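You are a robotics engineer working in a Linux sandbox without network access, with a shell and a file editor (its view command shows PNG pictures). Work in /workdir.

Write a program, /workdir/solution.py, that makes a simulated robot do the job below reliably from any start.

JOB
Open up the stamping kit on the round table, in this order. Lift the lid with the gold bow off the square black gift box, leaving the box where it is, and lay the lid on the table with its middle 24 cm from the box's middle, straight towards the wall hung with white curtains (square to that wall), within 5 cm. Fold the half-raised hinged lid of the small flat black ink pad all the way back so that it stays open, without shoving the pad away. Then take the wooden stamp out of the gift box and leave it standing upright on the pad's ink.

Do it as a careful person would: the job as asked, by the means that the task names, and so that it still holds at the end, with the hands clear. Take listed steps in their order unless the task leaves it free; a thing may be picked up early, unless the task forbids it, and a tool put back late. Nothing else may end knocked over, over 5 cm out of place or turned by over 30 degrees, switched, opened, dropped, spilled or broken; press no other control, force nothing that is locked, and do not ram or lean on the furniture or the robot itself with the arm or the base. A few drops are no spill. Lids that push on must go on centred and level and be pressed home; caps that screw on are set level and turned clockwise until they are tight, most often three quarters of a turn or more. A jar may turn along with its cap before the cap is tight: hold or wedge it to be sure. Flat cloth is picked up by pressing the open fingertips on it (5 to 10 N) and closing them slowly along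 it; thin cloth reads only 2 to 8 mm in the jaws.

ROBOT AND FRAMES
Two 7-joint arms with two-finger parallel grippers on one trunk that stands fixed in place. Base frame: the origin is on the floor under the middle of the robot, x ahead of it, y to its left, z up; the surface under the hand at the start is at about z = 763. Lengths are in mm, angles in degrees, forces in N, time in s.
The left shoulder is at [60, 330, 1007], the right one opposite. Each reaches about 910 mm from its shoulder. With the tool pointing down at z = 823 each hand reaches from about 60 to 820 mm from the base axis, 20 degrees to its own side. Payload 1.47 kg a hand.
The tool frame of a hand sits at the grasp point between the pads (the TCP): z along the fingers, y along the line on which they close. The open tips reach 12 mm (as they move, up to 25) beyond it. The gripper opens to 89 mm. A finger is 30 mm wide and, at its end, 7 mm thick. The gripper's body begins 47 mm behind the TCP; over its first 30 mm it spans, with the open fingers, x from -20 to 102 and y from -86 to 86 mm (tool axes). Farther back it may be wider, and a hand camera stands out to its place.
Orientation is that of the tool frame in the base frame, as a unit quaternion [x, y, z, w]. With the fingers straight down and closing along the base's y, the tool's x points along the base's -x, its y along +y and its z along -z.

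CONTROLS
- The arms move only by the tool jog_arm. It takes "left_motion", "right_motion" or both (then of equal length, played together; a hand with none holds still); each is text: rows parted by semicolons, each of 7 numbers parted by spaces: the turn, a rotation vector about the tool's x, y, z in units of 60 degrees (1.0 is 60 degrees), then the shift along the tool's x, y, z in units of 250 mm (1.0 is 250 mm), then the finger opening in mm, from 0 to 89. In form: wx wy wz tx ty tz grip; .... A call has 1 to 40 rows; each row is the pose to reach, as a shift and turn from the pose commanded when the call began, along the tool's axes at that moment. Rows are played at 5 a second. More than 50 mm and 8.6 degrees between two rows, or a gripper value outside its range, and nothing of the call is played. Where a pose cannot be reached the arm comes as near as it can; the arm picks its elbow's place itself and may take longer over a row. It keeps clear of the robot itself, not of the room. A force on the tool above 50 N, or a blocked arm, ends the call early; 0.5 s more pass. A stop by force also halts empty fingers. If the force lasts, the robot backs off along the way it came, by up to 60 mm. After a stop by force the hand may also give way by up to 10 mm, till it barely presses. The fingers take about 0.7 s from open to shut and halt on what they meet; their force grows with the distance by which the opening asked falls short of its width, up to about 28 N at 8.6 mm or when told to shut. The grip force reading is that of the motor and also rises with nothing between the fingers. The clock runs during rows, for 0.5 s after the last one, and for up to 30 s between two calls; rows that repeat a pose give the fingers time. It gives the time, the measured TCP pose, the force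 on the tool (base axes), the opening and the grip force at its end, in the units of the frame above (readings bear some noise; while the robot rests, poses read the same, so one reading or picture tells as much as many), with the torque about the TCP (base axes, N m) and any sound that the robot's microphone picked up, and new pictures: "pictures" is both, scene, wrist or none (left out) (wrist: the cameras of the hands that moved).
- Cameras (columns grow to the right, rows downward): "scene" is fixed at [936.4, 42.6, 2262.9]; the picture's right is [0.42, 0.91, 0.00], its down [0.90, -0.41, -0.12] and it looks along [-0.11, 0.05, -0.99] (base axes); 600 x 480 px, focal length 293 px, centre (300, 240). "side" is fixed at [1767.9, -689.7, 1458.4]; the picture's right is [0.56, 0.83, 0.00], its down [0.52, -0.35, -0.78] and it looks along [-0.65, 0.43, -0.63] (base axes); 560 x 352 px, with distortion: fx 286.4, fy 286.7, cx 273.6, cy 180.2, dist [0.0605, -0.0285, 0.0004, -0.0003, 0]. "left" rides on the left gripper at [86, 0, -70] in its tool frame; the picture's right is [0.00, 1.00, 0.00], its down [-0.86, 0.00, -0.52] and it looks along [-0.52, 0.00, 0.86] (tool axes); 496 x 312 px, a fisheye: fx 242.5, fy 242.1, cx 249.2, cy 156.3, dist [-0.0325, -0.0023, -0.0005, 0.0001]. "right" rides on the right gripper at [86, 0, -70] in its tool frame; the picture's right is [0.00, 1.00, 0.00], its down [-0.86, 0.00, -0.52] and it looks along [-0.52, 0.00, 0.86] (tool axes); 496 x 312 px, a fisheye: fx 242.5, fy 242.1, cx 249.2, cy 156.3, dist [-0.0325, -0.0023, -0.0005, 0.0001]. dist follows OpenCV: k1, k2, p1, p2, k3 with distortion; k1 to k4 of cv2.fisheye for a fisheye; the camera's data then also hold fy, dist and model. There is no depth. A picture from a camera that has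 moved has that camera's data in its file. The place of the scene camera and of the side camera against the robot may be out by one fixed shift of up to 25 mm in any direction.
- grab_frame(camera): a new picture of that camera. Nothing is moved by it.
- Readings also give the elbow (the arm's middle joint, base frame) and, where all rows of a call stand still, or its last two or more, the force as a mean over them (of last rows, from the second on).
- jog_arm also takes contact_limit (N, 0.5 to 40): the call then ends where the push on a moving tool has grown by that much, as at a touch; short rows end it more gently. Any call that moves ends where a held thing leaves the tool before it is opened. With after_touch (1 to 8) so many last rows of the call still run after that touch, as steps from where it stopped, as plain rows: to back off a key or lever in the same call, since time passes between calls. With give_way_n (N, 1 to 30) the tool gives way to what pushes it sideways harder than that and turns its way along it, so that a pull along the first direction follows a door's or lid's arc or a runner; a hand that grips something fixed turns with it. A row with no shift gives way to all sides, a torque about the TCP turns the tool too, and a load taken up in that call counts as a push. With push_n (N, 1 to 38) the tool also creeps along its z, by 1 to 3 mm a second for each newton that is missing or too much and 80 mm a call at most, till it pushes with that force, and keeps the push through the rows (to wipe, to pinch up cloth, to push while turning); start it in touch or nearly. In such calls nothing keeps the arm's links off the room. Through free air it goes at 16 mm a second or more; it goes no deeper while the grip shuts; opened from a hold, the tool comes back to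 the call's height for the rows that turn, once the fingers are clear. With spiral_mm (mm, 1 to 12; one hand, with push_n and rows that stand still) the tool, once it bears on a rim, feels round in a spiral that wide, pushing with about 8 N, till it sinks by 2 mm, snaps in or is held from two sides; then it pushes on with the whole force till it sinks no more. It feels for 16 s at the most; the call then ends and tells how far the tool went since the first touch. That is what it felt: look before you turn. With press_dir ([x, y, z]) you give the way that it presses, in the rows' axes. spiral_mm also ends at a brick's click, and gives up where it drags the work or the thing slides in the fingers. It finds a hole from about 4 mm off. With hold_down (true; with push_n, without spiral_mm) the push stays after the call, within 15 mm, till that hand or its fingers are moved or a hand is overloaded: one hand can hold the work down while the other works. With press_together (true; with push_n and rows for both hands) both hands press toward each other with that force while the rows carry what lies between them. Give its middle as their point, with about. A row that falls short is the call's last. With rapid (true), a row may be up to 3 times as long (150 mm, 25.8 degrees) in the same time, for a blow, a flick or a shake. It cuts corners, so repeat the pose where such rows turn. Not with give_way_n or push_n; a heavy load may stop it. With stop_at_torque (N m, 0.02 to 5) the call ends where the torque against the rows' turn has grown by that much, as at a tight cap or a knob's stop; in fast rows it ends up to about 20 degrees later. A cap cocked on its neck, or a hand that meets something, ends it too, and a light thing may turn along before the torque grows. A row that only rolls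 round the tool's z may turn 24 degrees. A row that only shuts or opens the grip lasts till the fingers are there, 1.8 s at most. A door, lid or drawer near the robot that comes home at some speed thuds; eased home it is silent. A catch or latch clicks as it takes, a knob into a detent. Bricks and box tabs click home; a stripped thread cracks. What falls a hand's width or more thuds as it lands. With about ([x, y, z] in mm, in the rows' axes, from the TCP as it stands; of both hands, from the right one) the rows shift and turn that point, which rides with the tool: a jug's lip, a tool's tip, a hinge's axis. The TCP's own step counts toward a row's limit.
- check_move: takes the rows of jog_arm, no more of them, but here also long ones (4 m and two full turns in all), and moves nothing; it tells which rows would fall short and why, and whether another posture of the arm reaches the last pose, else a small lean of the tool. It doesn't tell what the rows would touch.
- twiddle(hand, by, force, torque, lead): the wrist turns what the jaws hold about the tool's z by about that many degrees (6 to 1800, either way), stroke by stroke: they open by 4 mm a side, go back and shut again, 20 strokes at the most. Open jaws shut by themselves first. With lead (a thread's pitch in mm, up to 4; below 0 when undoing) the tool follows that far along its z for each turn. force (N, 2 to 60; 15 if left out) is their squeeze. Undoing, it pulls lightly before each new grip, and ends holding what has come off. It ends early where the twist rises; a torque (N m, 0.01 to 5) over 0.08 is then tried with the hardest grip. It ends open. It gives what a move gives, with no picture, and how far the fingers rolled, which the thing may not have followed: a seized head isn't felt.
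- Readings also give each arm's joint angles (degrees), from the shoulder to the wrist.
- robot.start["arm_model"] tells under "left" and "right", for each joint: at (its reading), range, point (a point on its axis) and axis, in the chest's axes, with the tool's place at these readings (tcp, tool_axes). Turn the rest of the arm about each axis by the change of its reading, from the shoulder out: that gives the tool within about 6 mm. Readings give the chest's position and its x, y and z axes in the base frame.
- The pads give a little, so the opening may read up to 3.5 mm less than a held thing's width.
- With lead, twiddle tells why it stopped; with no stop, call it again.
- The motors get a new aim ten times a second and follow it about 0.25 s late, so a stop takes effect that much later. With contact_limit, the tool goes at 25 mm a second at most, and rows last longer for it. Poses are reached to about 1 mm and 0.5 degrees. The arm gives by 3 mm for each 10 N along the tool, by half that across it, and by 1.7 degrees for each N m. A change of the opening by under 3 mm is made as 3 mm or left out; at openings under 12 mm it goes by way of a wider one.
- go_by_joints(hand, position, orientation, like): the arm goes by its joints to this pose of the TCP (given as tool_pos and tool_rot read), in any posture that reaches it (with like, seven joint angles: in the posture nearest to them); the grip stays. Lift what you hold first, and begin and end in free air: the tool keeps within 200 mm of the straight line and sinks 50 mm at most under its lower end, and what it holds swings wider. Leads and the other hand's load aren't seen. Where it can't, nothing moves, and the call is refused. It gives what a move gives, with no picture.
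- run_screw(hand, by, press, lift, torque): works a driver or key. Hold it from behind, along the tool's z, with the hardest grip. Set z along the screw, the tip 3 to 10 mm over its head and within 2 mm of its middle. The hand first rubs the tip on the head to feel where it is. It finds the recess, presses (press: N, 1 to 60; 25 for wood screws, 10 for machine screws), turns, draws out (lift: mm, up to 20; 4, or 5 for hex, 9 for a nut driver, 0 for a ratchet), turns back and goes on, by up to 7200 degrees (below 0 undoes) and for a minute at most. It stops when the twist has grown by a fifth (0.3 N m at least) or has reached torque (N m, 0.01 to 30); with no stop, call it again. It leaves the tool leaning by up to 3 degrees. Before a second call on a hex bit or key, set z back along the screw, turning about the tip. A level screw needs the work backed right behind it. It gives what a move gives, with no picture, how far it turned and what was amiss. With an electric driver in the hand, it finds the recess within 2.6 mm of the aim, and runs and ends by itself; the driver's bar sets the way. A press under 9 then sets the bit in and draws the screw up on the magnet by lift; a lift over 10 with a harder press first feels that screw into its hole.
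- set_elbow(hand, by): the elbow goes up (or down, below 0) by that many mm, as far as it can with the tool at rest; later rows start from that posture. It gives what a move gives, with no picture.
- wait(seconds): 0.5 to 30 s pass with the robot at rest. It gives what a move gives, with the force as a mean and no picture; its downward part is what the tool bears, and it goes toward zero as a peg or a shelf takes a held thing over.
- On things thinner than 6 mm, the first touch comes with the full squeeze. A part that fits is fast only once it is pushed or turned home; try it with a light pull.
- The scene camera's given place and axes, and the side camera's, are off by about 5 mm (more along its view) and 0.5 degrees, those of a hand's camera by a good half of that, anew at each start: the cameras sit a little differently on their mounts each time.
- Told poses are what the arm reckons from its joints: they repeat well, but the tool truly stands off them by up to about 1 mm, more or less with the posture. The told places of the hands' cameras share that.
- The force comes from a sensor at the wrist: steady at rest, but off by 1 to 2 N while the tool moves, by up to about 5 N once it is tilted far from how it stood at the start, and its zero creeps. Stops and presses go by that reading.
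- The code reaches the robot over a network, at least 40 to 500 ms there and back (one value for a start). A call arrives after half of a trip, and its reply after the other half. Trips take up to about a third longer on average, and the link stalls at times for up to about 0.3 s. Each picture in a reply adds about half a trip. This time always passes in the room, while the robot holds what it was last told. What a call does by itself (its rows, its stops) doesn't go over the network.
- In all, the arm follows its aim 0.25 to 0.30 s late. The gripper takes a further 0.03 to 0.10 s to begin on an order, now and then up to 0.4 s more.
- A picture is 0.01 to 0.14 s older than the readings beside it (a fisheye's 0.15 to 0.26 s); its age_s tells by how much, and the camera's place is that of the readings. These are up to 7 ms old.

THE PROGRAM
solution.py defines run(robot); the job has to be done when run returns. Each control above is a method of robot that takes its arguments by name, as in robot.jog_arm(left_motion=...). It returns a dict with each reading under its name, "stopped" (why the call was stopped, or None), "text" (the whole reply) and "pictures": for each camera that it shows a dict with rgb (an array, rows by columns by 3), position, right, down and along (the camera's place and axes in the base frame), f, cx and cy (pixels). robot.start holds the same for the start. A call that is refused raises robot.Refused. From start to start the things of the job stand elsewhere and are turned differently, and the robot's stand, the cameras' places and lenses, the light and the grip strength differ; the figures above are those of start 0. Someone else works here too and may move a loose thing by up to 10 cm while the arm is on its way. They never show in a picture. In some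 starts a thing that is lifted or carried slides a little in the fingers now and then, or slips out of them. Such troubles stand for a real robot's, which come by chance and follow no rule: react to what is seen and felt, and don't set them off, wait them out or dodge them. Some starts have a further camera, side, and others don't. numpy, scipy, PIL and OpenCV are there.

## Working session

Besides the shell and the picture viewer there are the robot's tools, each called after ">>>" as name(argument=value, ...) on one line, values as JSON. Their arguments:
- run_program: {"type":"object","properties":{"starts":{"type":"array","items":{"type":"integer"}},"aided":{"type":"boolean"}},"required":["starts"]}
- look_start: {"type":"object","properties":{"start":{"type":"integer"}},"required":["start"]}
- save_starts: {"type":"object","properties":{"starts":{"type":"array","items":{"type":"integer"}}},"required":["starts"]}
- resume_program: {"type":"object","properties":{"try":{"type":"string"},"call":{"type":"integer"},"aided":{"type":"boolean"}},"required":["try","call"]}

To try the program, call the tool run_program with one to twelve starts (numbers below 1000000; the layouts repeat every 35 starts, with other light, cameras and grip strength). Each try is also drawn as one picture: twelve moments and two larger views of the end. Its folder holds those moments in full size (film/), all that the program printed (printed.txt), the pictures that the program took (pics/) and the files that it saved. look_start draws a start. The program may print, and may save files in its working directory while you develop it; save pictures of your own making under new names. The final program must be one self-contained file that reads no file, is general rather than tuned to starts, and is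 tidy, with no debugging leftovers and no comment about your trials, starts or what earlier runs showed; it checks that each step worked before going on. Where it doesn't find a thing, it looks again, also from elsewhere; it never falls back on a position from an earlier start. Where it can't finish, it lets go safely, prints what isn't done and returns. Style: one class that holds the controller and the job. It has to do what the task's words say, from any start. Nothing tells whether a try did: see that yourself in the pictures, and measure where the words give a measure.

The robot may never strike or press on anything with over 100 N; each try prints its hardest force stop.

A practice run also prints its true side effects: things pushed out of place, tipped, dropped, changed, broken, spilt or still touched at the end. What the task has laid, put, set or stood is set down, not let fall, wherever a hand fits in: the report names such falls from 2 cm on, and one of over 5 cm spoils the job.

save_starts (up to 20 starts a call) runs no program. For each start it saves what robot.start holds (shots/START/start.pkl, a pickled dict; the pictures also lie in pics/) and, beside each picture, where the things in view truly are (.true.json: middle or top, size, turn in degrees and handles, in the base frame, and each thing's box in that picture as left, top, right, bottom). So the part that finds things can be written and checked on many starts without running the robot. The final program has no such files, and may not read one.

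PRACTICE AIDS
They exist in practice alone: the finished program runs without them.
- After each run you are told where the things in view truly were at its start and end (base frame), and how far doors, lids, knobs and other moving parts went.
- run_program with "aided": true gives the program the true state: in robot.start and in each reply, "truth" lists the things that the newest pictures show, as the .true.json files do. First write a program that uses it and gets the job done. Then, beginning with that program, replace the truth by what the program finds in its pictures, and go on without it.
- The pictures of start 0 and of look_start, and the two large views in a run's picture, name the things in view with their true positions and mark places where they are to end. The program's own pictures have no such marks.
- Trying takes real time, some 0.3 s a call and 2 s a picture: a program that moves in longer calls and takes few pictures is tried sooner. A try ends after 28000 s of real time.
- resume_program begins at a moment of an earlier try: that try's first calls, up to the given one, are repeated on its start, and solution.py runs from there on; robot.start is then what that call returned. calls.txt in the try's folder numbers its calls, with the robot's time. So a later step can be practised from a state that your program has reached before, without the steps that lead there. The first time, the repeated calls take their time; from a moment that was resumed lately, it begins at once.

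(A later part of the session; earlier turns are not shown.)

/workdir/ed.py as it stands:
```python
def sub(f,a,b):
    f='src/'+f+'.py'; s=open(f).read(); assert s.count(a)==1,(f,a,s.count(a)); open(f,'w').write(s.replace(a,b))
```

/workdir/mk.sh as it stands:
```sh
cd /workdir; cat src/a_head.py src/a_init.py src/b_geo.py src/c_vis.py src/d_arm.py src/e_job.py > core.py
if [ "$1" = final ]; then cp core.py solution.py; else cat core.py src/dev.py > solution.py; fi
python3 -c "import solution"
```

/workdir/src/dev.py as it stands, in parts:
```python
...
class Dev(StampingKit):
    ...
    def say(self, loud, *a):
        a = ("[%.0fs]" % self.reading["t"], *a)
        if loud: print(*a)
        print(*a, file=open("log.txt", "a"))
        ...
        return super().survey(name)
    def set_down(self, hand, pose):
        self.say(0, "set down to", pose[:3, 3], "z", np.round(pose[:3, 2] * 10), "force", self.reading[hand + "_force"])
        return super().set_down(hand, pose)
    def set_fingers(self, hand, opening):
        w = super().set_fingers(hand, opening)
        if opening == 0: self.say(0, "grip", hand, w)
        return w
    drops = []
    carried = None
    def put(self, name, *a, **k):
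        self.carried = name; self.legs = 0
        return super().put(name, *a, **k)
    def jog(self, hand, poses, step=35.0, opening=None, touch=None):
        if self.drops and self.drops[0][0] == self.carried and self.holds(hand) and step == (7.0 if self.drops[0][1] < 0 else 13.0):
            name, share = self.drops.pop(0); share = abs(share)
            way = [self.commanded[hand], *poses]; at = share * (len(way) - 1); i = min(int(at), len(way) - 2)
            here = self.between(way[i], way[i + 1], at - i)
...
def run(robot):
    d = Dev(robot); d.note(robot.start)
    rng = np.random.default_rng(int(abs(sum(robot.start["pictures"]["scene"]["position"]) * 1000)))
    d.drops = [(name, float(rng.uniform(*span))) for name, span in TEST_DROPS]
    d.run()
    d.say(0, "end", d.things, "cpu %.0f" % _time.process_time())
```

View /workdir/v/a.png

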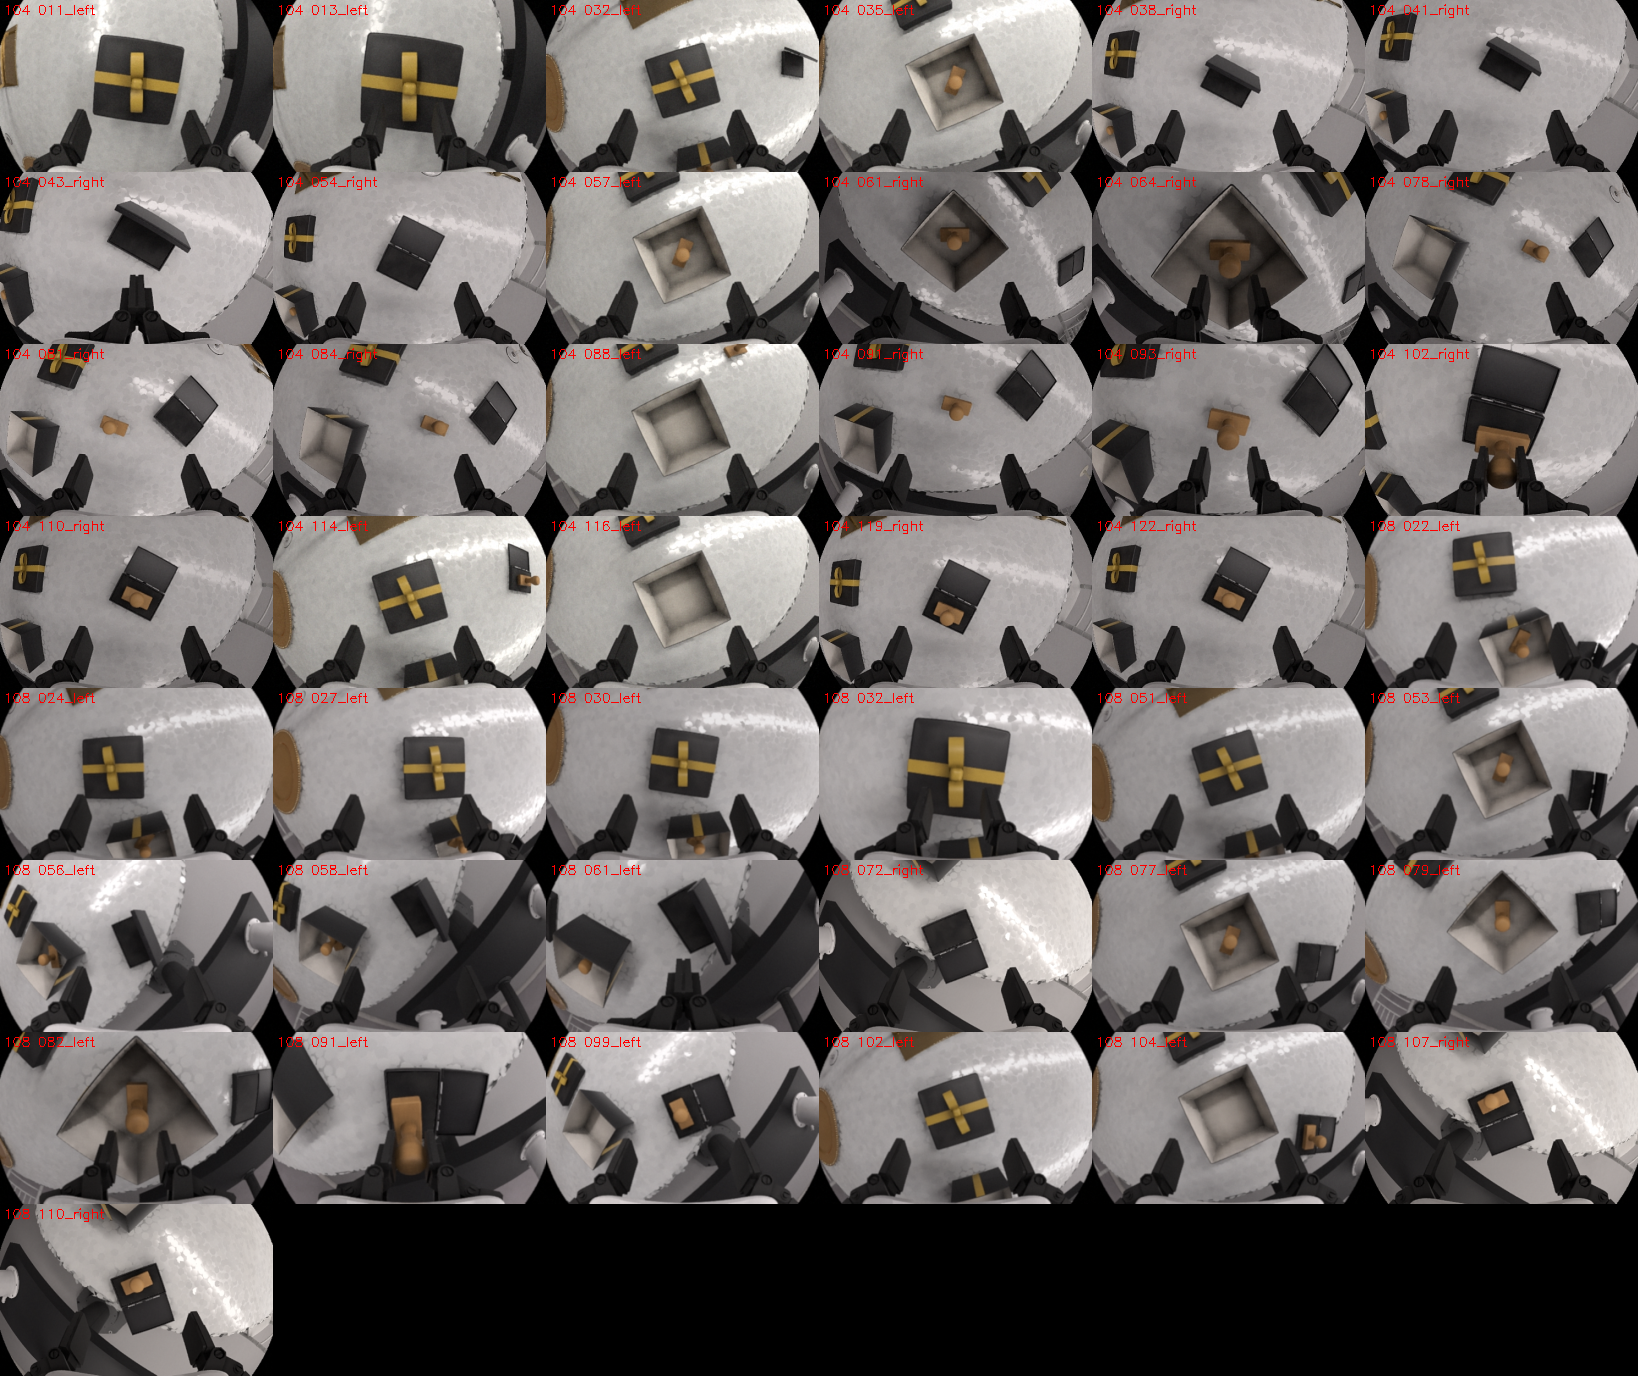

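```bash
cd /workdir && python3 - <<'E'
from ed import sub
sub('e_job','''                trouble = str(error)
''','''                trouble = str(error)
                print("Setback: %s." % trouble)
''')
E
sh mk.sh final; tail -50 solution.py
```

```text
    def stamp_stands(self):
        if "stamp" not in self.things or "stamp" in self.fallen:
            return False
        self.observe("stamp", "pad")
        stamp, (long, short) = self.pose_of(self.things["stamp"]), STAMP_HALF
        foot = self.apply(np.linalg.inv(self.pose_of(self.things["pad"])) @ stamp,
                          self.cuboid((-long, long), (-short, short), (-KNOB_HEIGHT,)))
        return self.tilt(stamp) < 12 and np.all(np.abs(foot[:, :2]) < INK_HALF)

    # ---------------------------------------------------------------- the job

    def accomplish(self, do, done):
        """Work at a step until it is seen to be done; gives what stands in its way otherwise."""
        trouble = "it did not come out right"
        for attempt in range(ATTEMPTS + 1):
            try:
                if done():
                    return None
                if attempt < ATTEMPTS:
                    do()
            except (RuntimeError, self.robot.Refused) as error:
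                trouble = str(error)
                print("Setback: %s." % trouble)
        return trouble

    def clear_hands(self):
        for hand in HANDS:
            self.park(hand)

    def run(self):
        cameras = sorted(self.robot.start["pictures"], key=lambda camera: camera not in HANDS)
        pictures = [self.prepare(camera, self.robot.start["pictures"][camera]) for camera in cameras]
        for name in ("lid", "pad"):
            self.find(name, pictures)
        steps = {"laying the lid": (self.lay_lid, self.lid_laid),
                 "folding the pad open": (self.fold_pad, self.pad_open),
                 "standing the stamp on the ink": (self.stand_stamp, self.stamp_stands)}
        troubles = {}
        for _ in range(2):  # the second round sees that everything still holds
            for title, step in steps.items():
                troubles[title] = troubles.get(title) or self.accomplish(*step)
        troubles["clearing the hands"] = self.accomplish(self.clear_hands, lambda: self.parked == set(HANDS))
        for title, trouble in troubles.items():
            if trouble:
                print("Not done: %s (%s)." % (title, trouble))


def run(robot):
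    StampingKit(robot).run()
```

>>> run_program(starts=[112,113,114,115,116,117,118,119,120,121,122,123])

```text
start 112: the program ran to its end; ended at 177 s after 83 calls; force stops 0; side effects: none; picture: runs/019_start112/film.png
truly, at the start (base frame, mm): box lid middle [570.0, 70.0, 860.0], turned -90.0 degrees; far round table top [1101.0, 68.0, 763.0], turned -90.0 degrees; ink pad lid middle [585.0, -136.0, 813.0], turned to 70.0 degrees (shut 0.0, open 178.0); ink pad top [612.0, -114.0, 776.0], turned 130.0 degrees; gift box middle [570.0, 70.0, 811.0], turned -90.0 degrees; ink pad middle [612.0, -114.0, 771.0], turned 130.0 degrees
truly, at the end (base frame, mm): box lid middle [810.0, 69.0, 789.0], turned 1.0 degrees; far round table top [1101.0, 68.0, 763.0], turned -90.0 degrees; ink pad lid middle [554.0, -162.0, 766.0], turned to 178.0 degrees (shut 0.0, open 178.0); rubber stamp middle [613.0, -113.0, 815.0], turned -50.0 degrees; ink pad top [611.0, -115.0, 776.0], turned 130.0 degrees
truly, parts that move: ink pad lid turns from 0 (shut) to 178 (open) degrees: 70 at the start, 70 to 178 on the way, 178 at the end; pointed stand chandelier turns from -35 (shut) to 35 (open) degrees: 0 at the start, 0 to 0 on the way, 0 at the end
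Setback: the lid slipped out of the fingers.

start 113: the program ran to its end; ended at 166 s after 80 calls; force stops 0; side effects: none; picture: runs/019_start113/film.png
truly, at the start (base frame, mm): box lid middle [520.0, 120.0, 860.0], turned -90.0 degrees; far round table top [1051.0, 118.0, 763.0], turned -90.0 degrees; ink pad lid middle [646.0, 3.0, 813.0], turned to 70.0 degrees (shut 0.0, open 178.0); ink pad top [658.0, -29.0, 776.0], turned 20.0 degrees; gift box middle [520.0, 120.0, 811.0], turned -90.0 degrees; ink pad middle [658.0, -29.0, 771.0], turned 20.0 degrees
truly, at the end (base frame, mm): box lid middle [769.0, 126.0, 789.0], turned 1.0 degrees; far round table top [1051.0, 118.0, 763.0], turned -90.0 degrees; ink pad lid middle [631.0, 36.0, 766.0], turned to 178.0 degrees (shut 0.0, open 178.0); rubber stamp middle [662.0, -33.0, 815.0], turned 21.0 degrees; ink pad top [661.0, -33.0, 776.0], turned 23.0 degrees; gift box middle [519.0, 120.0, 811.0], turned -90.0 degrees
truly, parts that move: ink pad lid turns from 0 (shut) to 178 (open) degrees: 70 at the start, 70 to 178 on the way, 178 at the end; pointed stand chandelier turns from -35 (shut) to 35 (open) degrees: 0 at the start, 0 to 0 on the way, 0 at the end

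start 114: the program ran to its end; ended at 130 s after 72 calls; force stops 0; side effects: none; picture: runs/019_start114/film.png
truly, at the start (base frame, mm): box lid middle [520.0, 170.0, 860.0], turned -90.0 degrees; far round table top [1051.0, 168.0, 763.0], turned -90.0 degrees; ink pad lid middle [563.0, -278.0, 813.0], turned to 70.0 degrees (shut 0.0, open 178.0); ink pad top [563.0, -244.0, 776.0], turned -179.0 degrees; ink pad middle [563.0, -244.0, 771.0], turned -179.0 degrees
truly, at the end (base frame, mm): box lid middle [757.0, 169.0, 789.0], turned 1.0 degrees; far round table top [1051.0, 168.0, 763.0], turned -90.0 degrees; ink pad lid middle [563.0, -319.0, 766.0], turned to 178.0 degrees (shut 0.0, open 178.0); rubber stamp middle [564.0, -245.0, 815.0], turned 1.0 degrees; ink pad top [563.0, -244.0, 776.0], turned -179.0 degrees; ink pad middle [563.0, -244.0, 771.0], turned -179.0 degrees; gift box middle [518.0, 170.0, 811.0], turned -90.0 degrees
truly, parts that move: ink pad lid turns from 0 (shut) to 178 (open) degrees: 70 at the start, 70 to 178 on the way, 178 at the end; pointed stand chandelier turns from -35 (shut) to 35 (open) degrees: 0 at the start, 0 to 0 on the way, 0 at the end

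start 115: the program ran to its end; ended at 118 s after 69 calls; force stops 0; side effects: none; picture: runs/019_start115/film.png
truly, at the start (base frame, mm): box lid middle [570.0, 70.0, 860.0], turned -90.0 degrees; far round table top [1101.0, 68.0, 763.0], turned -90.0 degrees; ink pad lid middle [762.0, -171.0, 813.0], turned to 70.0 degrees (shut 0.0, open 178.0); ink pad top [771.0, -138.0, 776.0], turned 164.0 degrees; gift box middle [570.0, 70.0, 811.0], turned -90.0 degrees; ink pad middle [771.0, -138.0, 771.0], turned 164.0 degrees
truly, at the end (base frame, mm): box lid middle [810.0, 70.0, 789.0], turned 2.0 degrees; far round table top [1101.0, 68.0, 763.0], turned -90.0 degrees; ink pad lid middle [751.0, -211.0, 766.0], turned to 178.0 degrees (shut 0.0, open 178.0); rubber stamp middle [772.0, -139.0, 815.0], turned -17.0 degrees; ink pad top [771.0, -139.0, 776.0], turned 165.0 degrees
truly, parts that move: ink pad lid turns from 0 (shut) to 178 (open) degrees: 70 at the start, 70 to 178 on the way, 178 at the end; pointed stand chandelier turns from -35 (shut) to 35 (open) degrees: 0 at the start, 0 to 0 on the way, 0 at the end

start 116: the program ran to its end; ended at 134 s after 71 calls; force stops 0; side effects: none; picture: runs/019_start116/film.png
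truly, at the start (base frame, mm): box lid middle [520.0, 170.0, 860.0], turned -90.0 degrees; far round table top [1051.0, 168.0, 763.0], turned -90.0 degrees; ink pad lid middle [599.0, -114.0, 813.0], turned to 70.0 degrees (shut 0.0, open 178.0); ink pad top [600.0, -148.0, 776.0], turned 1.0 degrees; gift box middle [520.0, 170.0, 811.0], turned -90.0 degrees; ink pad middle [600.0, -148.0, 771.0], turned 1.0 degrees
truly, at the end (base frame, mm): box lid middle [759.0, 169.0, 789.0], turned 1.0 degrees; far round table top [1051.0, 168.0, 763.0], turned -90.0 degrees; ink pad lid middle [598.0, -73.0, 766.0], turned to 178.0 degrees (shut 0.0, open 178.0); rubber stamp middle [601.0, -148.0, 815.0], turned 1.0 degrees; ink pad top [600.0, -148.0, 776.0], turned 1.0 degrees; gift box middle [519.0, 170.0, 811.0], turned -90.0 degrees
truly, parts that move: ink pad lid turns from 0 (shut) to 178 (open) degrees: 70 at the start, 70 to 178 on the way, 178 at the end; pointed stand chandelier turns from -35 (shut) to 35 (open) degrees: 0 at the start, 0 to 0 on the way, 0 at the end

start 117: the program ran to its end; ended at 129 s after 71 calls; force stops 0; side effects: none; picture: runs/019_start117/film.png
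truly, at the start (base frame, mm): box lid middle [520.0, 120.0, 860.0], turned -90.0 degrees; far round table top [1051.0, 118.0, 763.0], turned -90.0 degrees; ink pad lid middle [607.0, -171.0, 813.0], turned to 70.0 degrees (shut 0.0, open 178.0); ink pad top [641.0, -170.0, 776.0], turned 92.0 degrees; gift box middle [520.0, 120.0, 811.0], turned -90.0 degrees; ink pad middle [641.0, -170.0, 771.0], turned 92.0 degrees
truly, at the end (base frame, mm): box lid middle [759.0, 118.0, 789.0], turned 1.0 degrees; far round table top [1051.0, 118.0, 763.0], turned -90.0 degrees; ink pad lid middle [566.0, -173.0, 766.0], turned to 178.0 degrees (shut 0.0, open 178.0); rubber stamp middle [643.0, -169.0, 815.0], turned -88.0 degrees; ink pad top [641.0, -170.0, 776.0], turned 92.0 degrees; gift box middle [520.0, 120.0, 811.0], turned -90.0 degrees
truly, parts that move: ink pad lid turns from 0 (shut) to 178 (open) degrees: 70 at the start, 70 to 178 on the way, 178 at the end; pointed stand chandelier turns from -35 (shut) to 35 (open) degrees: 0 at the start, 0 to 0 on the way, 0 at the end

start 118: the program ran to its end; ended at 144 s after 71 calls; force stops 0; side effects: none; picture: runs/019_start118/film.png
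truly, at the start (base frame, mm): box lid middle [570.0, 120.0, 860.0], turned -90.0 degrees; far round table top [1101.0, 118.0, 763.0], turned -90.0 degrees; ink pad lid middle [490.0, -129.0, 813.0], turned to 70.0 degrees (shut 0.0, open 178.0); ink pad top [456.0, -134.0, 776.0], turned -83.0 degrees; gift box middle [570.0, 120.0, 811.0], turned -90.0 degrees; ink pad middle [456.0, -134.0, 771.0], turned -83.0 degrees
truly, at the end (base frame, mm): box lid middle [808.0, 119.0, 789.0], turned 1.0 degrees; far round table top [1101.0, 118.0, 763.0], turned -90.0 degrees; ink pad lid middle [531.0, -125.0, 766.0], turned to 178.0 degrees (shut 0.0, open 178.0); rubber stamp middle [457.0, -132.0, 815.0], turned -84.0 degrees; ink pad top [457.0, -134.0, 776.0], turned -83.0 degrees; ink pad middle [457.0, -134.0, 771.0], turned -83.0 degrees; gift box middle [569.0, 120.0, 811.0], turned -90.0 degrees
truly, parts that move: ink pad lid turns from 0 (shut) to 178 (open) degrees: 70 at the start, 70 to 178 on the way, 178 at the end; pointed stand chandelier turns from -35 (shut) to 35 (open) degrees: 0 at the start, 0 to 0 on the way, 0 at the end

start 119: the program ran to its end; ended at 132 s after 67 calls; force stops 0; side effects: none; picture: runs/019_start119/film.png
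truly, at the start (base frame, mm): box lid middle [520.0, 120.0, 860.0], turned -90.0 degrees; far round table top [1051.0, 118.0, 763.0], turned -90.0 degrees; ink pad lid middle [656.0, -48.0, 813.0], turned to 70.0 degrees (shut 0.0, open 178.0); ink pad top [665.0, -15.0, 776.0], turned 165.0 degrees; gift box middle [520.0, 120.0, 811.0], turned -90.0 degrees; ink pad middle [665.0, -15.0, 771.0], turned 165.0 degrees
truly, at the end (base frame, mm): box lid middle [754.0, 119.0, 789.0], turned 0.0 degrees; far round table top [1051.0, 118.0, 763.0], turned -90.0 degrees; ink pad lid middle [645.0, -88.0, 766.0], turned to 178.0 degrees (shut 0.0, open 178.0); rubber stamp middle [665.0, -13.0, 815.0], turned -15.0 degrees; ink pad top [665.0, -15.0, 776.0], turned 165.0 degrees; gift box middle [519.0, 120.0, 811.0], turned -90.0 degrees
truly, parts that move: ink pad lid turns from 0 (shut) to 178 (open) degrees: 70 at the start, 70 to 178 on the way, 178 at the end; pointed stand chandelier turns from -35 (shut) to 35 (open) degrees: 0 at the start, 0 to 0 on the way, 0 at the end

start 120: the program ran to its end; ended at 180 s after 100 calls; force stops 0; side effects: none; picture: runs/019_start120/film.png
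truly, at the start (base frame, mm): box lid middle [570.0, 70.0, 860.0], turned -90.0 degrees; far round table top [1101.0, 68.0, 763.0], turned -90.0 degrees; ink pad lid middle [681.0, -178.0, 813.0], turned to 70.0 degrees (shut 0.0, open 178.0); ink pad top [692.0, -210.0, 776.0], turned 19.0 degrees; gift box middle [570.0, 70.0, 811.0], turned -90.0 degrees; ink pad middle [692.0, -210.0, 771.0], turned 19.0 degrees
truly, at the end (base frame, mm): box lid middle [808.0, 71.0, 789.0], turned 1.0 degrees; far round table top [1101.0, 68.0, 763.0], turned -90.0 degrees; ink pad lid middle [668.0, -139.0, 766.0], turned to 178.0 degrees (shut 0.0, open 178.0); rubber stamp middle [699.0, -206.0, 815.0], turned -159.0 degrees; ink pad top [692.0, -210.0, 776.0], turned 19.0 degrees
truly, parts that move: ink pad lid turns from 0 (shut) to 178 (open) degrees: 70 at the start, 70 to 178 on the way, 178 at the end; pointed stand chandelier turns from -35 (shut) to 35 (open) degrees: 0 at the start, 0 to 0 on the way, 0 at the end
Setback: the lid slipped out of the fingers.
Setback: the lid slipped out of the fingers.

start 121: the program ran to its end; ended at 118 s after 66 calls; force stops 0; side effects: none; picture: runs/019_start121/film.png
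truly, at the start (base frame, mm): box lid middle [520.0, 170.0, 860.0], turned -90.0 degrees; far round table top [1051.0, 168.0, 763.0], turned -90.0 degrees; ink pad lid middle [425.0, -21.0, 813.0], turned to 70.0 degrees (shut 0.0, open 178.0); ink pad top [416.0, -54.0, 776.0], turned -16.0 degrees; ink pad middle [416.0, -54.0, 771.0], turned -16.0 degrees; gift box middle [520.0, 170.0, 811.0], turned -90.0 degrees
truly, at the end (base frame, mm): box lid middle [760.0, 170.0, 789.0], turned 1.0 degrees; far round table top [1051.0, 168.0, 763.0], turned -90.0 degrees; ink pad lid middle [436.0, 18.0, 766.0], turned to 178.0 degrees (shut 0.0, open 178.0); rubber stamp middle [418.0, -54.0, 815.0], turned -17.0 degrees; ink pad top [416.0, -54.0, 776.0], turned -16.0 degrees; gift box middle [520.0, 170.0, 811.0], turned -90.0 degrees
truly, parts that move: ink pad lid turns from 0 (shut) to 178 (open) degrees: 70 at the start, 70 to 178 on the way, 178 at the end; pointed stand chandelier turns from -35 (shut) to 35 (open) degrees: 0 at the start, 0 to 0 on the way, 0 at the end

start 122: the program ran to its end; ended at 115 s after 66 calls; force stops 0; side effects: none; picture: runs/019_start122/film.png
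truly, at the start (base frame, mm): box lid middle [520.0, 170.0, 860.0], turned -90.0 degrees; far round table top [1051.0, 168.0, 763.0], turned -90.0 degrees; ink pad lid middle [487.0, -43.0, 813.0], turned to 70.0 degrees (shut 0.0, open 178.0); ink pad top [486.0, -9.0, 776.0], turned -179.0 degrees; ink pad middle [486.0, -9.0, 771.0], turned -179.0 degrees; gift box middle [520.0, 170.0, 811.0], turned -90.0 degrees
truly, at the end (base frame, mm): box lid middle [759.0, 169.0, 789.0], turned 1.0 degrees; far round table top [1051.0, 168.0, 763.0], turned -90.0 degrees; ink pad lid middle [488.0, -84.0, 766.0], turned to 178.0 degrees (shut 0.0, open 178.0); rubber stamp middle [487.0, -10.0, 815.0], turned 1.0 degrees; ink pad top [486.0, -9.0, 776.0], turned -179.0 degrees; gift box middle [519.0, 170.0, 811.0], turned -90.0 degrees
truly, parts that move: ink pad lid turns from 0 (shut) to 178 (open) degrees: 70 at the start, 70 to 178 on the way, 178 at the end; pointed stand chandelier turns from -35 (shut) to 35 (open) degrees: 0 at the start, 0 to 0 on the way, 0 at the end

start 123: the program ran to its end; ended at 154 s after 71 calls; force stops 0; side effects: none; picture: runs/019_start123/film.png
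truly, at the start (base frame, mm): box lid middle [570.0, 120.0, 860.0], turned -90.0 degrees; far round table top [1101.0, 118.0, 763.0], turned -90.0 degrees; ink pad lid middle [618.0, -133.0, 813.0], turned to 70.0 degrees (shut 0.0, open 178.0); ink pad top [602.0, -163.0, 776.0], turned -27.0 degrees; gift box middle [570.0, 120.0, 811.0], turned -90.0 degrees; ink pad middle [602.0, -163.0, 771.0], turned -27.0 degrees
truly, at the end (base frame, mm): box lid middle [810.0, 119.0, 789.0], turned 1.0 degrees; far round table top [1101.0, 118.0, 763.0], turned -90.0 degrees; ink pad lid middle [636.0, -96.0, 766.0], turned to 178.0 degrees (shut 0.0, open 178.0); rubber stamp middle [604.0, -165.0, 815.0], turned -28.0 degrees; ink pad top [602.0, -163.0, 776.0], turned -27.0 degrees; gift box middle [570.0, 120.0, 811.0], turned -90.0 degrees
truly, parts that move: ink pad lid turns from 0 (shut) to 178 (open) degrees: 70 at the start, 70 to 178 on the way, 178 at the end; pointed stand chandelier turns from -35 (shut) to 35 (open) degrees: 0 at the start, 0 to 0 on the way, 0 at the end
```

>>> run_program(starts=[124,125,126,127,128,129,130,131,132,133,134,135])

```text
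start 124: the program ran to its end; ended at 116 s after 67 calls; force stops 0; side effects: none; picture: runs/020_start124/film.png
truly, at the start (base frame, mm): box lid middle [570.0, 70.0, 860.0], turned -90.0 degrees; far round table top [1101.0, 68.0, 763.0], turned -90.0 degrees; ink pad lid middle [416.0, -101.0, 813.0], turned to 70.0 degrees (shut 0.0, open 178.0); ink pad top [449.0, -93.0, 776.0], turned 104.0 degrees; gift box middle [570.0, 70.0, 811.0], turned -90.0 degrees; ink pad middle [449.0, -93.0, 771.0], turned 104.0 degrees
truly, at the end (base frame, mm): box lid middle [809.0, 69.0, 789.0], turned 1.0 degrees; far round table top [1101.0, 68.0, 763.0], turned -90.0 degrees; ink pad lid middle [376.0, -111.0, 766.0], turned to 178.0 degrees (shut 0.0, open 178.0); rubber stamp middle [448.0, -94.0, 815.0], turned -73.0 degrees; ink pad top [449.0, -93.0, 776.0], turned 104.0 degrees; ink pad middle [449.0, -93.0, 771.0], turned 104.0 degrees
truly, parts that move: ink pad lid turns from 0 (shut) to 178 (open) degrees: 70 at the start, 70 to 178 on the way, 178 at the end; pointed stand chandelier turns from -35 (shut) to 35 (open) degrees: 0 at the start, 0 to 0 on the way, 0 at the end

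start 125: the program ran to its end; ended at 136 s after 71 calls; force stops 0; side effects: none; picture: runs/020_start125/film.png
truly, at the start (base frame, mm): box lid middle [520.0, 120.0, 860.0], turned -90.0 degrees; far round table top [1051.0, 118.0, 763.0], turned -90.0 degrees; ink pad lid middle [504.0, -60.0, 813.0], turned to 70.0 degrees (shut 0.0, open 178.0); ink pad top [483.0, -86.0, 776.0], turned -39.0 degrees; ink pad middle [483.0, -86.0, 771.0], turned -39.0 degrees; gift box middle [520.0, 120.0, 811.0], turned -90.0 degrees
truly, at the end (base frame, mm): box lid middle [759.0, 118.0, 789.0], turned 1.0 degrees; far round table top [1051.0, 118.0, 763.0], turned -90.0 degrees; ink pad lid middle [530.0, -28.0, 766.0], turned to 178.0 degrees (shut 0.0, open 178.0); rubber stamp middle [482.0, -87.0, 815.0], turned -39.0 degrees; ink pad top [483.0, -86.0, 776.0], turned -39.0 degrees; gift box middle [520.0, 120.0, 811.0], turned -90.0 degrees
truly, parts that move: ink pad lid turns from 0 (shut) to 178 (open) degrees: 70 at the start, 70 to 178 on the way, 178 at the end; pointed stand chandelier turns from -35 (shut) to 35 (open) degrees: 0 at the start, 0 to 0 on the way, 0 at the end

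start 126: the program ran to its end; ended at 130 s after 66 calls; force stops 0; side effects: none; picture: runs/020_start126/film.png
truly, at the start (base frame, mm): box lid middle [520.0, 120.0, 860.0], turned -90.0 degrees; far round table top [1051.0, 118.0, 763.0], turned -90.0 degrees; ink pad lid middle [604.0, -15.0, 813.0], turned to 70.0 degrees (shut 0.0, open 178.0); ink pad top [577.0, -35.0, 776.0], turned -54.0 degrees; ink pad middle [577.0, -35.0, 771.0], turned -54.0 degrees; gift box middle [520.0, 120.0, 811.0], turned -90.0 degrees
truly, at the end (base frame, mm): box lid middle [759.0, 119.0, 789.0], turned 1.0 degrees; far round table top [1051.0, 118.0, 763.0], turned -90.0 degrees; ink pad lid middle [637.0, 9.0, 766.0], turned to 178.0 degrees (shut 0.0, open 178.0); rubber stamp middle [579.0, -36.0, 815.0], turned -54.0 degrees; ink pad top [577.0, -35.0, 776.0], turned -54.0 degrees; gift box middle [520.0, 120.0, 811.0], turned -90.0 degrees
truly, parts that move: ink pad lid turns from 0 (shut) to 178 (open) degrees: 70 at the start, 70 to 178 on the way, 178 at the end; pointed stand chandelier turns from -35 (shut) to 35 (open) degrees: 0 at the start, 0 to 0 on the way, 0 at the end

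start 127: the program ran to its end; ended at 129 s after 72 calls; force stops 0; side effects: none; picture: runs/020_start127/film.png
truly, at the start (base frame, mm): box lid middle [520.0, 120.0, 860.0], turned -90.0 degrees; far round table top [1051.0, 118.0, 763.0], turned -90.0 degrees; ink pad lid middle [599.0, -256.0, 813.0], turned to 70.0 degrees (shut 0.0, open 178.0); ink pad top [565.0, -262.0, 776.0], turned -79.0 degrees; gift box middle [520.0, 120.0, 811.0], turned -90.0 degrees; ink pad middle [565.0, -262.0, 771.0], turned -79.0 degrees
truly, at the end (base frame, mm): box lid middle [756.0, 118.0, 789.0], turned 1.0 degrees; far round table top [1051.0, 118.0, 763.0], turned -90.0 degrees; ink pad lid middle [639.0, -248.0, 766.0], turned to 178.0 degrees (shut 0.0, open 178.0); rubber stamp middle [566.0, -261.0, 815.0], turned -79.0 degrees; ink pad top [566.0, -262.0, 776.0], turned -79.0 degrees; ink pad middle [566.0, -262.0, 771.0], turned -79.0 degrees; gift box middle [519.0, 120.0, 811.0], turned -90.0 degrees
truly, parts that move: ink pad lid turns from 0 (shut) to 178 (open) degrees: 70 at the start, 70 to 178 on the way, 178 at the end; pointed stand chandelier turns from -35 (shut) to 35 (open) degrees: 0 at the start, 0 to 0 on the way, 0 at the end

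start 128: the program ran to its end; ended at 168 s after 86 calls; force stops 0; side effects: none; picture: runs/020_start128/film.png
truly, at the start (base frame, mm): box lid middle [520.0, 170.0, 860.0], turned -90.0 degrees; far round table top [1051.0, 168.0, 763.0], turned -90.0 degrees; ink pad lid middle [529.0, -65.0, 813.0], turned to 70.0 degrees (shut 0.0, open 178.0); ink pad top [505.0, -41.0, 776.0], turned -135.0 degrees; ink pad middle [505.0, -41.0, 771.0], turned -135.0 degrees; gift box middle [520.0, 170.0, 811.0], turned -90.0 degrees; goblet middle [989.0, -222.0, 837.0], turned -90.0 degrees
truly, at the end (base frame, mm): box lid middle [760.0, 168.0, 789.0], turned 1.0 degrees; far round table top [1051.0, 168.0, 763.0], turned -90.0 degrees; ink pad lid middle [558.0, -94.0, 766.0], turned to 178.0 degrees (shut 0.0, open 178.0); rubber stamp middle [504.0, -43.0, 815.0], turned 44.0 degrees; ink pad top [505.0, -41.0, 776.0], turned -135.0 degrees; gift box middle [518.0, 170.0, 811.0], turned -89.0 degrees
truly, parts that move: ink pad lid turns from 0 (shut) to 178 (open) degrees: 70 at the start, 70 to 178 on the way, 178 at the end; pointed stand chandelier turns from -35 (shut) to 35 (open) degrees: 0 at the start, 0 to 0 on the way, 0 at the end
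Setback: the lid slipped out of the fingers.

start 129: the program ran to its end; ended at 111 s after 66 calls; force stops 0; side effects: none; picture: runs/020_start129/film.png
truly, at the start (base frame, mm): box lid middle [520.0, 120.0, 860.0], turned -90.0 degrees; far round table top [1051.0, 118.0, 763.0], turned -90.0 degrees; ink pad lid middle [397.0, -18.0, 813.0], turned to 70.0 degrees (shut 0.0, open 178.0); ink pad top [431.0, -22.0, 776.0], turned 84.0 degrees; gift box middle [520.0, 120.0, 811.0], turned -90.0 degrees; ink pad middle [431.0, -22.0, 771.0], turned 84.0 degrees
truly, at the end (base frame, mm): box lid middle [759.0, 119.0, 789.0], turned 1.0 degrees; far round table top [1051.0, 118.0, 763.0], turned -90.0 degrees; ink pad lid middle [356.0, -15.0, 766.0], turned to 178.0 degrees (shut 0.0, open 178.0); rubber stamp middle [434.0, -25.0, 815.0], turned -97.0 degrees; ink pad top [431.0, -23.0, 776.0], turned 84.0 degrees; gift box middle [519.0, 120.0, 811.0], turned -90.0 degrees
truly, parts that move: ink pad lid turns from 0 (shut) to 178 (open) degrees: 70 at the start, 70 to 178 on the way, 178 at the end; pointed stand chandelier turns from -35 (shut) to 35 (open) degrees: 0 at the start, 0 to 0 on the way, 0 at the end

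start 130: the program ran to its end; ended at 129 s after 71 calls; force stops 0; side effects: none; picture: runs/020_start130/film.png
truly, at the start (base frame, mm): box lid middle [520.0, 120.0, 860.0], turned -90.0 degrees; far round table top [1051.0, 118.0, 763.0], turned -90.0 degrees; ink pad lid middle [431.0, -63.0, 813.0], turned to 70.0 degrees (shut 0.0, open 178.0); ink pad top [451.0, -90.0, 776.0], turned 36.0 degrees; ink pad middle [451.0, -90.0, 771.0], turned 36.0 degrees; gift box middle [520.0, 120.0, 811.0], turned -90.0 degrees
truly, at the end (base frame, mm): box lid middle [759.0, 118.0, 789.0], turned 1.0 degrees; far round table top [1051.0, 118.0, 763.0], turned -90.0 degrees; ink pad lid middle [407.0, -29.0, 766.0], turned to 178.0 degrees (shut 0.0, open 178.0); rubber stamp middle [452.0, -89.0, 815.0], turned 36.0 degrees; ink pad top [451.0, -90.0, 776.0], turned 36.0 degrees; gift box middle [520.0, 120.0, 811.0], turned -90.0 degrees; ink pad middle [451.0, -90.0, 771.0], turned 36.0 degrees
truly, parts that move: ink pad lid turns from 0 (shut) to 178 (open) degrees: 70 at the start, 70 to 178 on the way, 178 at the end; pointed stand chandelier turns from -35 (shut) to 35 (open) degrees: 0 at the start, 0 to 0 on the way, 0 at the end

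start 131: the program ran to its end; ended at 123 s after 66 calls; force stops 0; side effects: none; picture: runs/020_start131/film.png
truly, at the start (base frame, mm): box lid middle [520.0, 170.0, 860.0], turned -90.0 degrees; far round table top [1051.0, 168.0, 763.0], turned -90.0 degrees; ink pad lid middle [361.0, 11.0, 813.0], turned to 70.0 degrees (shut 0.0, open 178.0); ink pad top [394.0, 19.0, 776.0], turned 104.0 degrees; gift box middle [520.0, 170.0, 811.0], turned -90.0 degrees; ink pad middle [394.0, 19.0, 771.0], turned 104.0 degrees
truly, at the end (base frame, mm): box lid middle [760.0, 169.0, 789.0], turned 1.0 degrees; far round table top [1051.0, 168.0, 763.0], turned -90.0 degrees; ink pad lid middle [322.0, 0.0, 766.0], turned to 178.0 degrees (shut 0.0, open 178.0); rubber stamp middle [398.0, 20.0, 815.0], turned -76.0 degrees; ink pad top [394.0, 19.0, 776.0], turned 104.0 degrees; gift box middle [520.0, 170.0, 811.0], turned -90.0 degrees
truly, parts that move: ink pad lid turns from 0 (shut) to 178 (open) degrees: 70 at the start, 70 to 178 on the way, 178 at the end; pointed stand chandelier turns from -35 (shut) to 35 (open) degrees: 0 at the start, 0 to 0 on the way, 0 at the end

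start 132: the program ran to its end; ended at 135 s after 71 calls; force stops 0; side effects: none; picture: runs/020_start132/film.png
truly, at the start (base frame, mm): box lid middle [520.0, 120.0, 860.0], turned -90.0 degrees; far round table top [1051.0, 118.0, 763.0], turned -90.0 degrees; ink pad lid middle [610.0, -199.0, 813.0], turned to 70.0 degrees (shut 0.0, open 178.0); ink pad top [605.0, -165.0, 776.0], turned -172.0 degrees; gift box middle [520.0, 120.0, 811.0], turned -90.0 degrees; ink pad middle [605.0, -165.0, 771.0], turned -172.0 degrees
truly, at the end (base frame, mm): box lid middle [758.0, 118.0, 789.0], turned 1.0 degrees; far round table top [1051.0, 118.0, 763.0], turned -90.0 degrees; ink pad lid middle [615.0, -239.0, 766.0], turned to 178.0 degrees (shut 0.0, open 178.0); rubber stamp middle [607.0, -165.0, 815.0], turned 7.0 degrees; ink pad top [605.0, -165.0, 776.0], turned -172.0 degrees; gift box middle [520.0, 120.0, 811.0], turned -90.0 degrees
truly, parts that move: ink pad lid turns from 0 (shut) to 178 (open) degrees: 70 at the start, 70 to 178 on the way, 178 at the end; pointed stand chandelier turns from -35 (shut) to 35 (open) degrees: 0 at the start, 0 to 0 on the way, 0 at the end

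start 133: the program ran to its end; ended at 167 s after 93 calls; force stops 0; side effects: none; picture: runs/020_start133/film.png
truly, at the start (base frame, mm): box lid middle [570.0, 70.0, 860.0], turned -90.0 degrees; far round table top [1101.0, 68.0, 763.0], turned -90.0 degrees; ink pad lid middle [740.0, -166.0, 813.0], turned to 70.0 degrees (shut 0.0, open 178.0); ink pad top [718.0, -140.0, 776.0], turned -140.0 degrees; gift box middle [570.0, 70.0, 811.0], turned -90.0 degrees
truly, at the end (base frame, mm): box lid middle [808.0, 71.0, 789.0], turned 1.0 degrees; far round table top [1101.0, 68.0, 763.0], turned -90.0 degrees; ink pad lid middle [766.0, -197.0, 766.0], turned to 178.0 degrees (shut 0.0, open 178.0); rubber stamp middle [719.0, -141.0, 815.0], turned -140.0 degrees; ink pad top [718.0, -139.0, 776.0], turned -140.0 degrees
truly, parts that move: ink pad lid turns from 0 (shut) to 178 (open) degrees: 70 at the start, 70 to 178 on the way, 178 at the end; pointed stand chandelier turns from -35 (shut) to 35 (open) degrees: 0 at the start, 0 to 0 on the way, 0 at the end
Setback: the lid slipped out of the fingers.

start 134: the program ran to its end; ended at 134 s after 71 calls; force stops 0; side effects: none; picture: runs/020_start134/film.png
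truly, at the start (base frame, mm): box lid middle [520.0, 170.0, 860.0], turned -90.0 degrees; far round table top [1051.0, 168.0, 763.0], turned -90.0 degrees; ink pad lid middle [569.0, -99.0, 813.0], turned to 70.0 degrees (shut 0.0, open 178.0); ink pad top [539.0, -115.0, 776.0], turned -62.0 degrees; gift box middle [520.0, 170.0, 811.0], turned -90.0 degrees; ink pad middle [539.0, -115.0, 771.0], turned -62.0 degrees
truly, at the end (base frame, mm): box lid middle [759.0, 169.0, 789.0], turned 1.0 degrees; far round table top [1051.0, 168.0, 763.0], turned -90.0 degrees; ink pad lid middle [606.0, -80.0, 766.0], turned to 178.0 degrees (shut 0.0, open 178.0); rubber stamp middle [540.0, -114.0, 815.0], turned -62.0 degrees; ink pad top [540.0, -115.0, 776.0], turned -62.0 degrees; gift box middle [519.0, 170.0, 811.0], turned -90.0 degrees
truly, parts that move: ink pad lid turns from 0 (shut) to 178 (open) degrees: 70 at the start, 70 to 178 on the way, 178 at the end; pointed stand chandelier turns from -35 (shut) to 35 (open) degrees: 0 at the start, 0 to 0 on the way, 0 at the end

start 135: the program ran to its end; ended at 115 s after 66 calls; force stops 0; side effects: none; picture: runs/020_start135/film.png
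truly, at the start (base frame, mm): box lid middle [570.0, 120.0, 860.0], turned -90.0 degrees; far round table top [1101.0, 118.0, 763.0], turned -90.0 degrees; ink pad lid middle [521.0, -64.0, 813.0], turned to 70.0 degrees (shut 0.0, open 178.0); ink pad top [505.0, -34.0, 776.0], turned -152.0 degrees; gift box middle [570.0, 120.0, 811.0], turned -90.0 degrees; ink pad middle [505.0, -34.0, 771.0], turned -152.0 degrees
truly, at the end (base frame, mm): box lid middle [808.0, 118.0, 789.0], turned 1.0 degrees; far round table top [1101.0, 118.0, 763.0], turned -90.0 degrees; ink pad lid middle [541.0, -101.0, 766.0], turned to 178.0 degrees (shut 0.0, open 178.0); rubber stamp middle [507.0, -34.0, 815.0], turned 28.0 degrees; ink pad top [506.0, -35.0, 776.0], turned -152.0 degrees; gift box middle [569.0, 120.0, 811.0], turned -89.0 degrees
truly, parts that move: ink pad lid turns from 0 (shut) to 178 (open) degrees: 70 at the start, 70 to 178 on the way, 178 at the end; pointed stand chandelier turns from -35 (shut) to 35 (open) degrees: 0 at the start, 0 to 0 on the way, 0 at the end
```

```bash
cd /workdir && cp solution.py final_v2.py && cp src/dev.py src/dev_plain.py && python3 - <<'E'
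from ed import sub
sub('dev','''    drops = []
''','''    shaken = ()
    def shake(self, name, most):
        if name in self.shaken: return
        self.shaken = (*self.shaken, name)
        name = name.split()[0]
        a = self.rng.uniform(0, 2 * np.pi); r = self.rng.uniform(0.6, 1.0) * most
        d = np.array([r * np.cos(a), r * np.sin(a), 0, self.rng.uniform(-25, 25), 0, 0, 0])
        self.things[name] = self.things[name] + d
        if name == "lid": self.things["box"] = self.things["box"] + d
        self.say(1, "SHAKE", name, d[[0, 1, 3]])
    def line_up(self, name, plan, opening):
        self.shake(name, 25 if name == "stamp" else 100)
        return super().line_up(name, plan, opening)
    def has_moved(self, name, hand):
        m = super().has_moved(name, hand); self.say(m, "has_moved", m)
        return m
    drops = []
''')
sub('dev','''        self.carried = name; self.legs = 0
''','''        self.carried = name; self.legs = 0
        if name == "stamp": self.shake("pad late", 100)
''')
sub('dev','''    d.run()
''','''    d.rng = rng
    d.run()
''')
E
sh mk.sh
```

```text
(no output)
```

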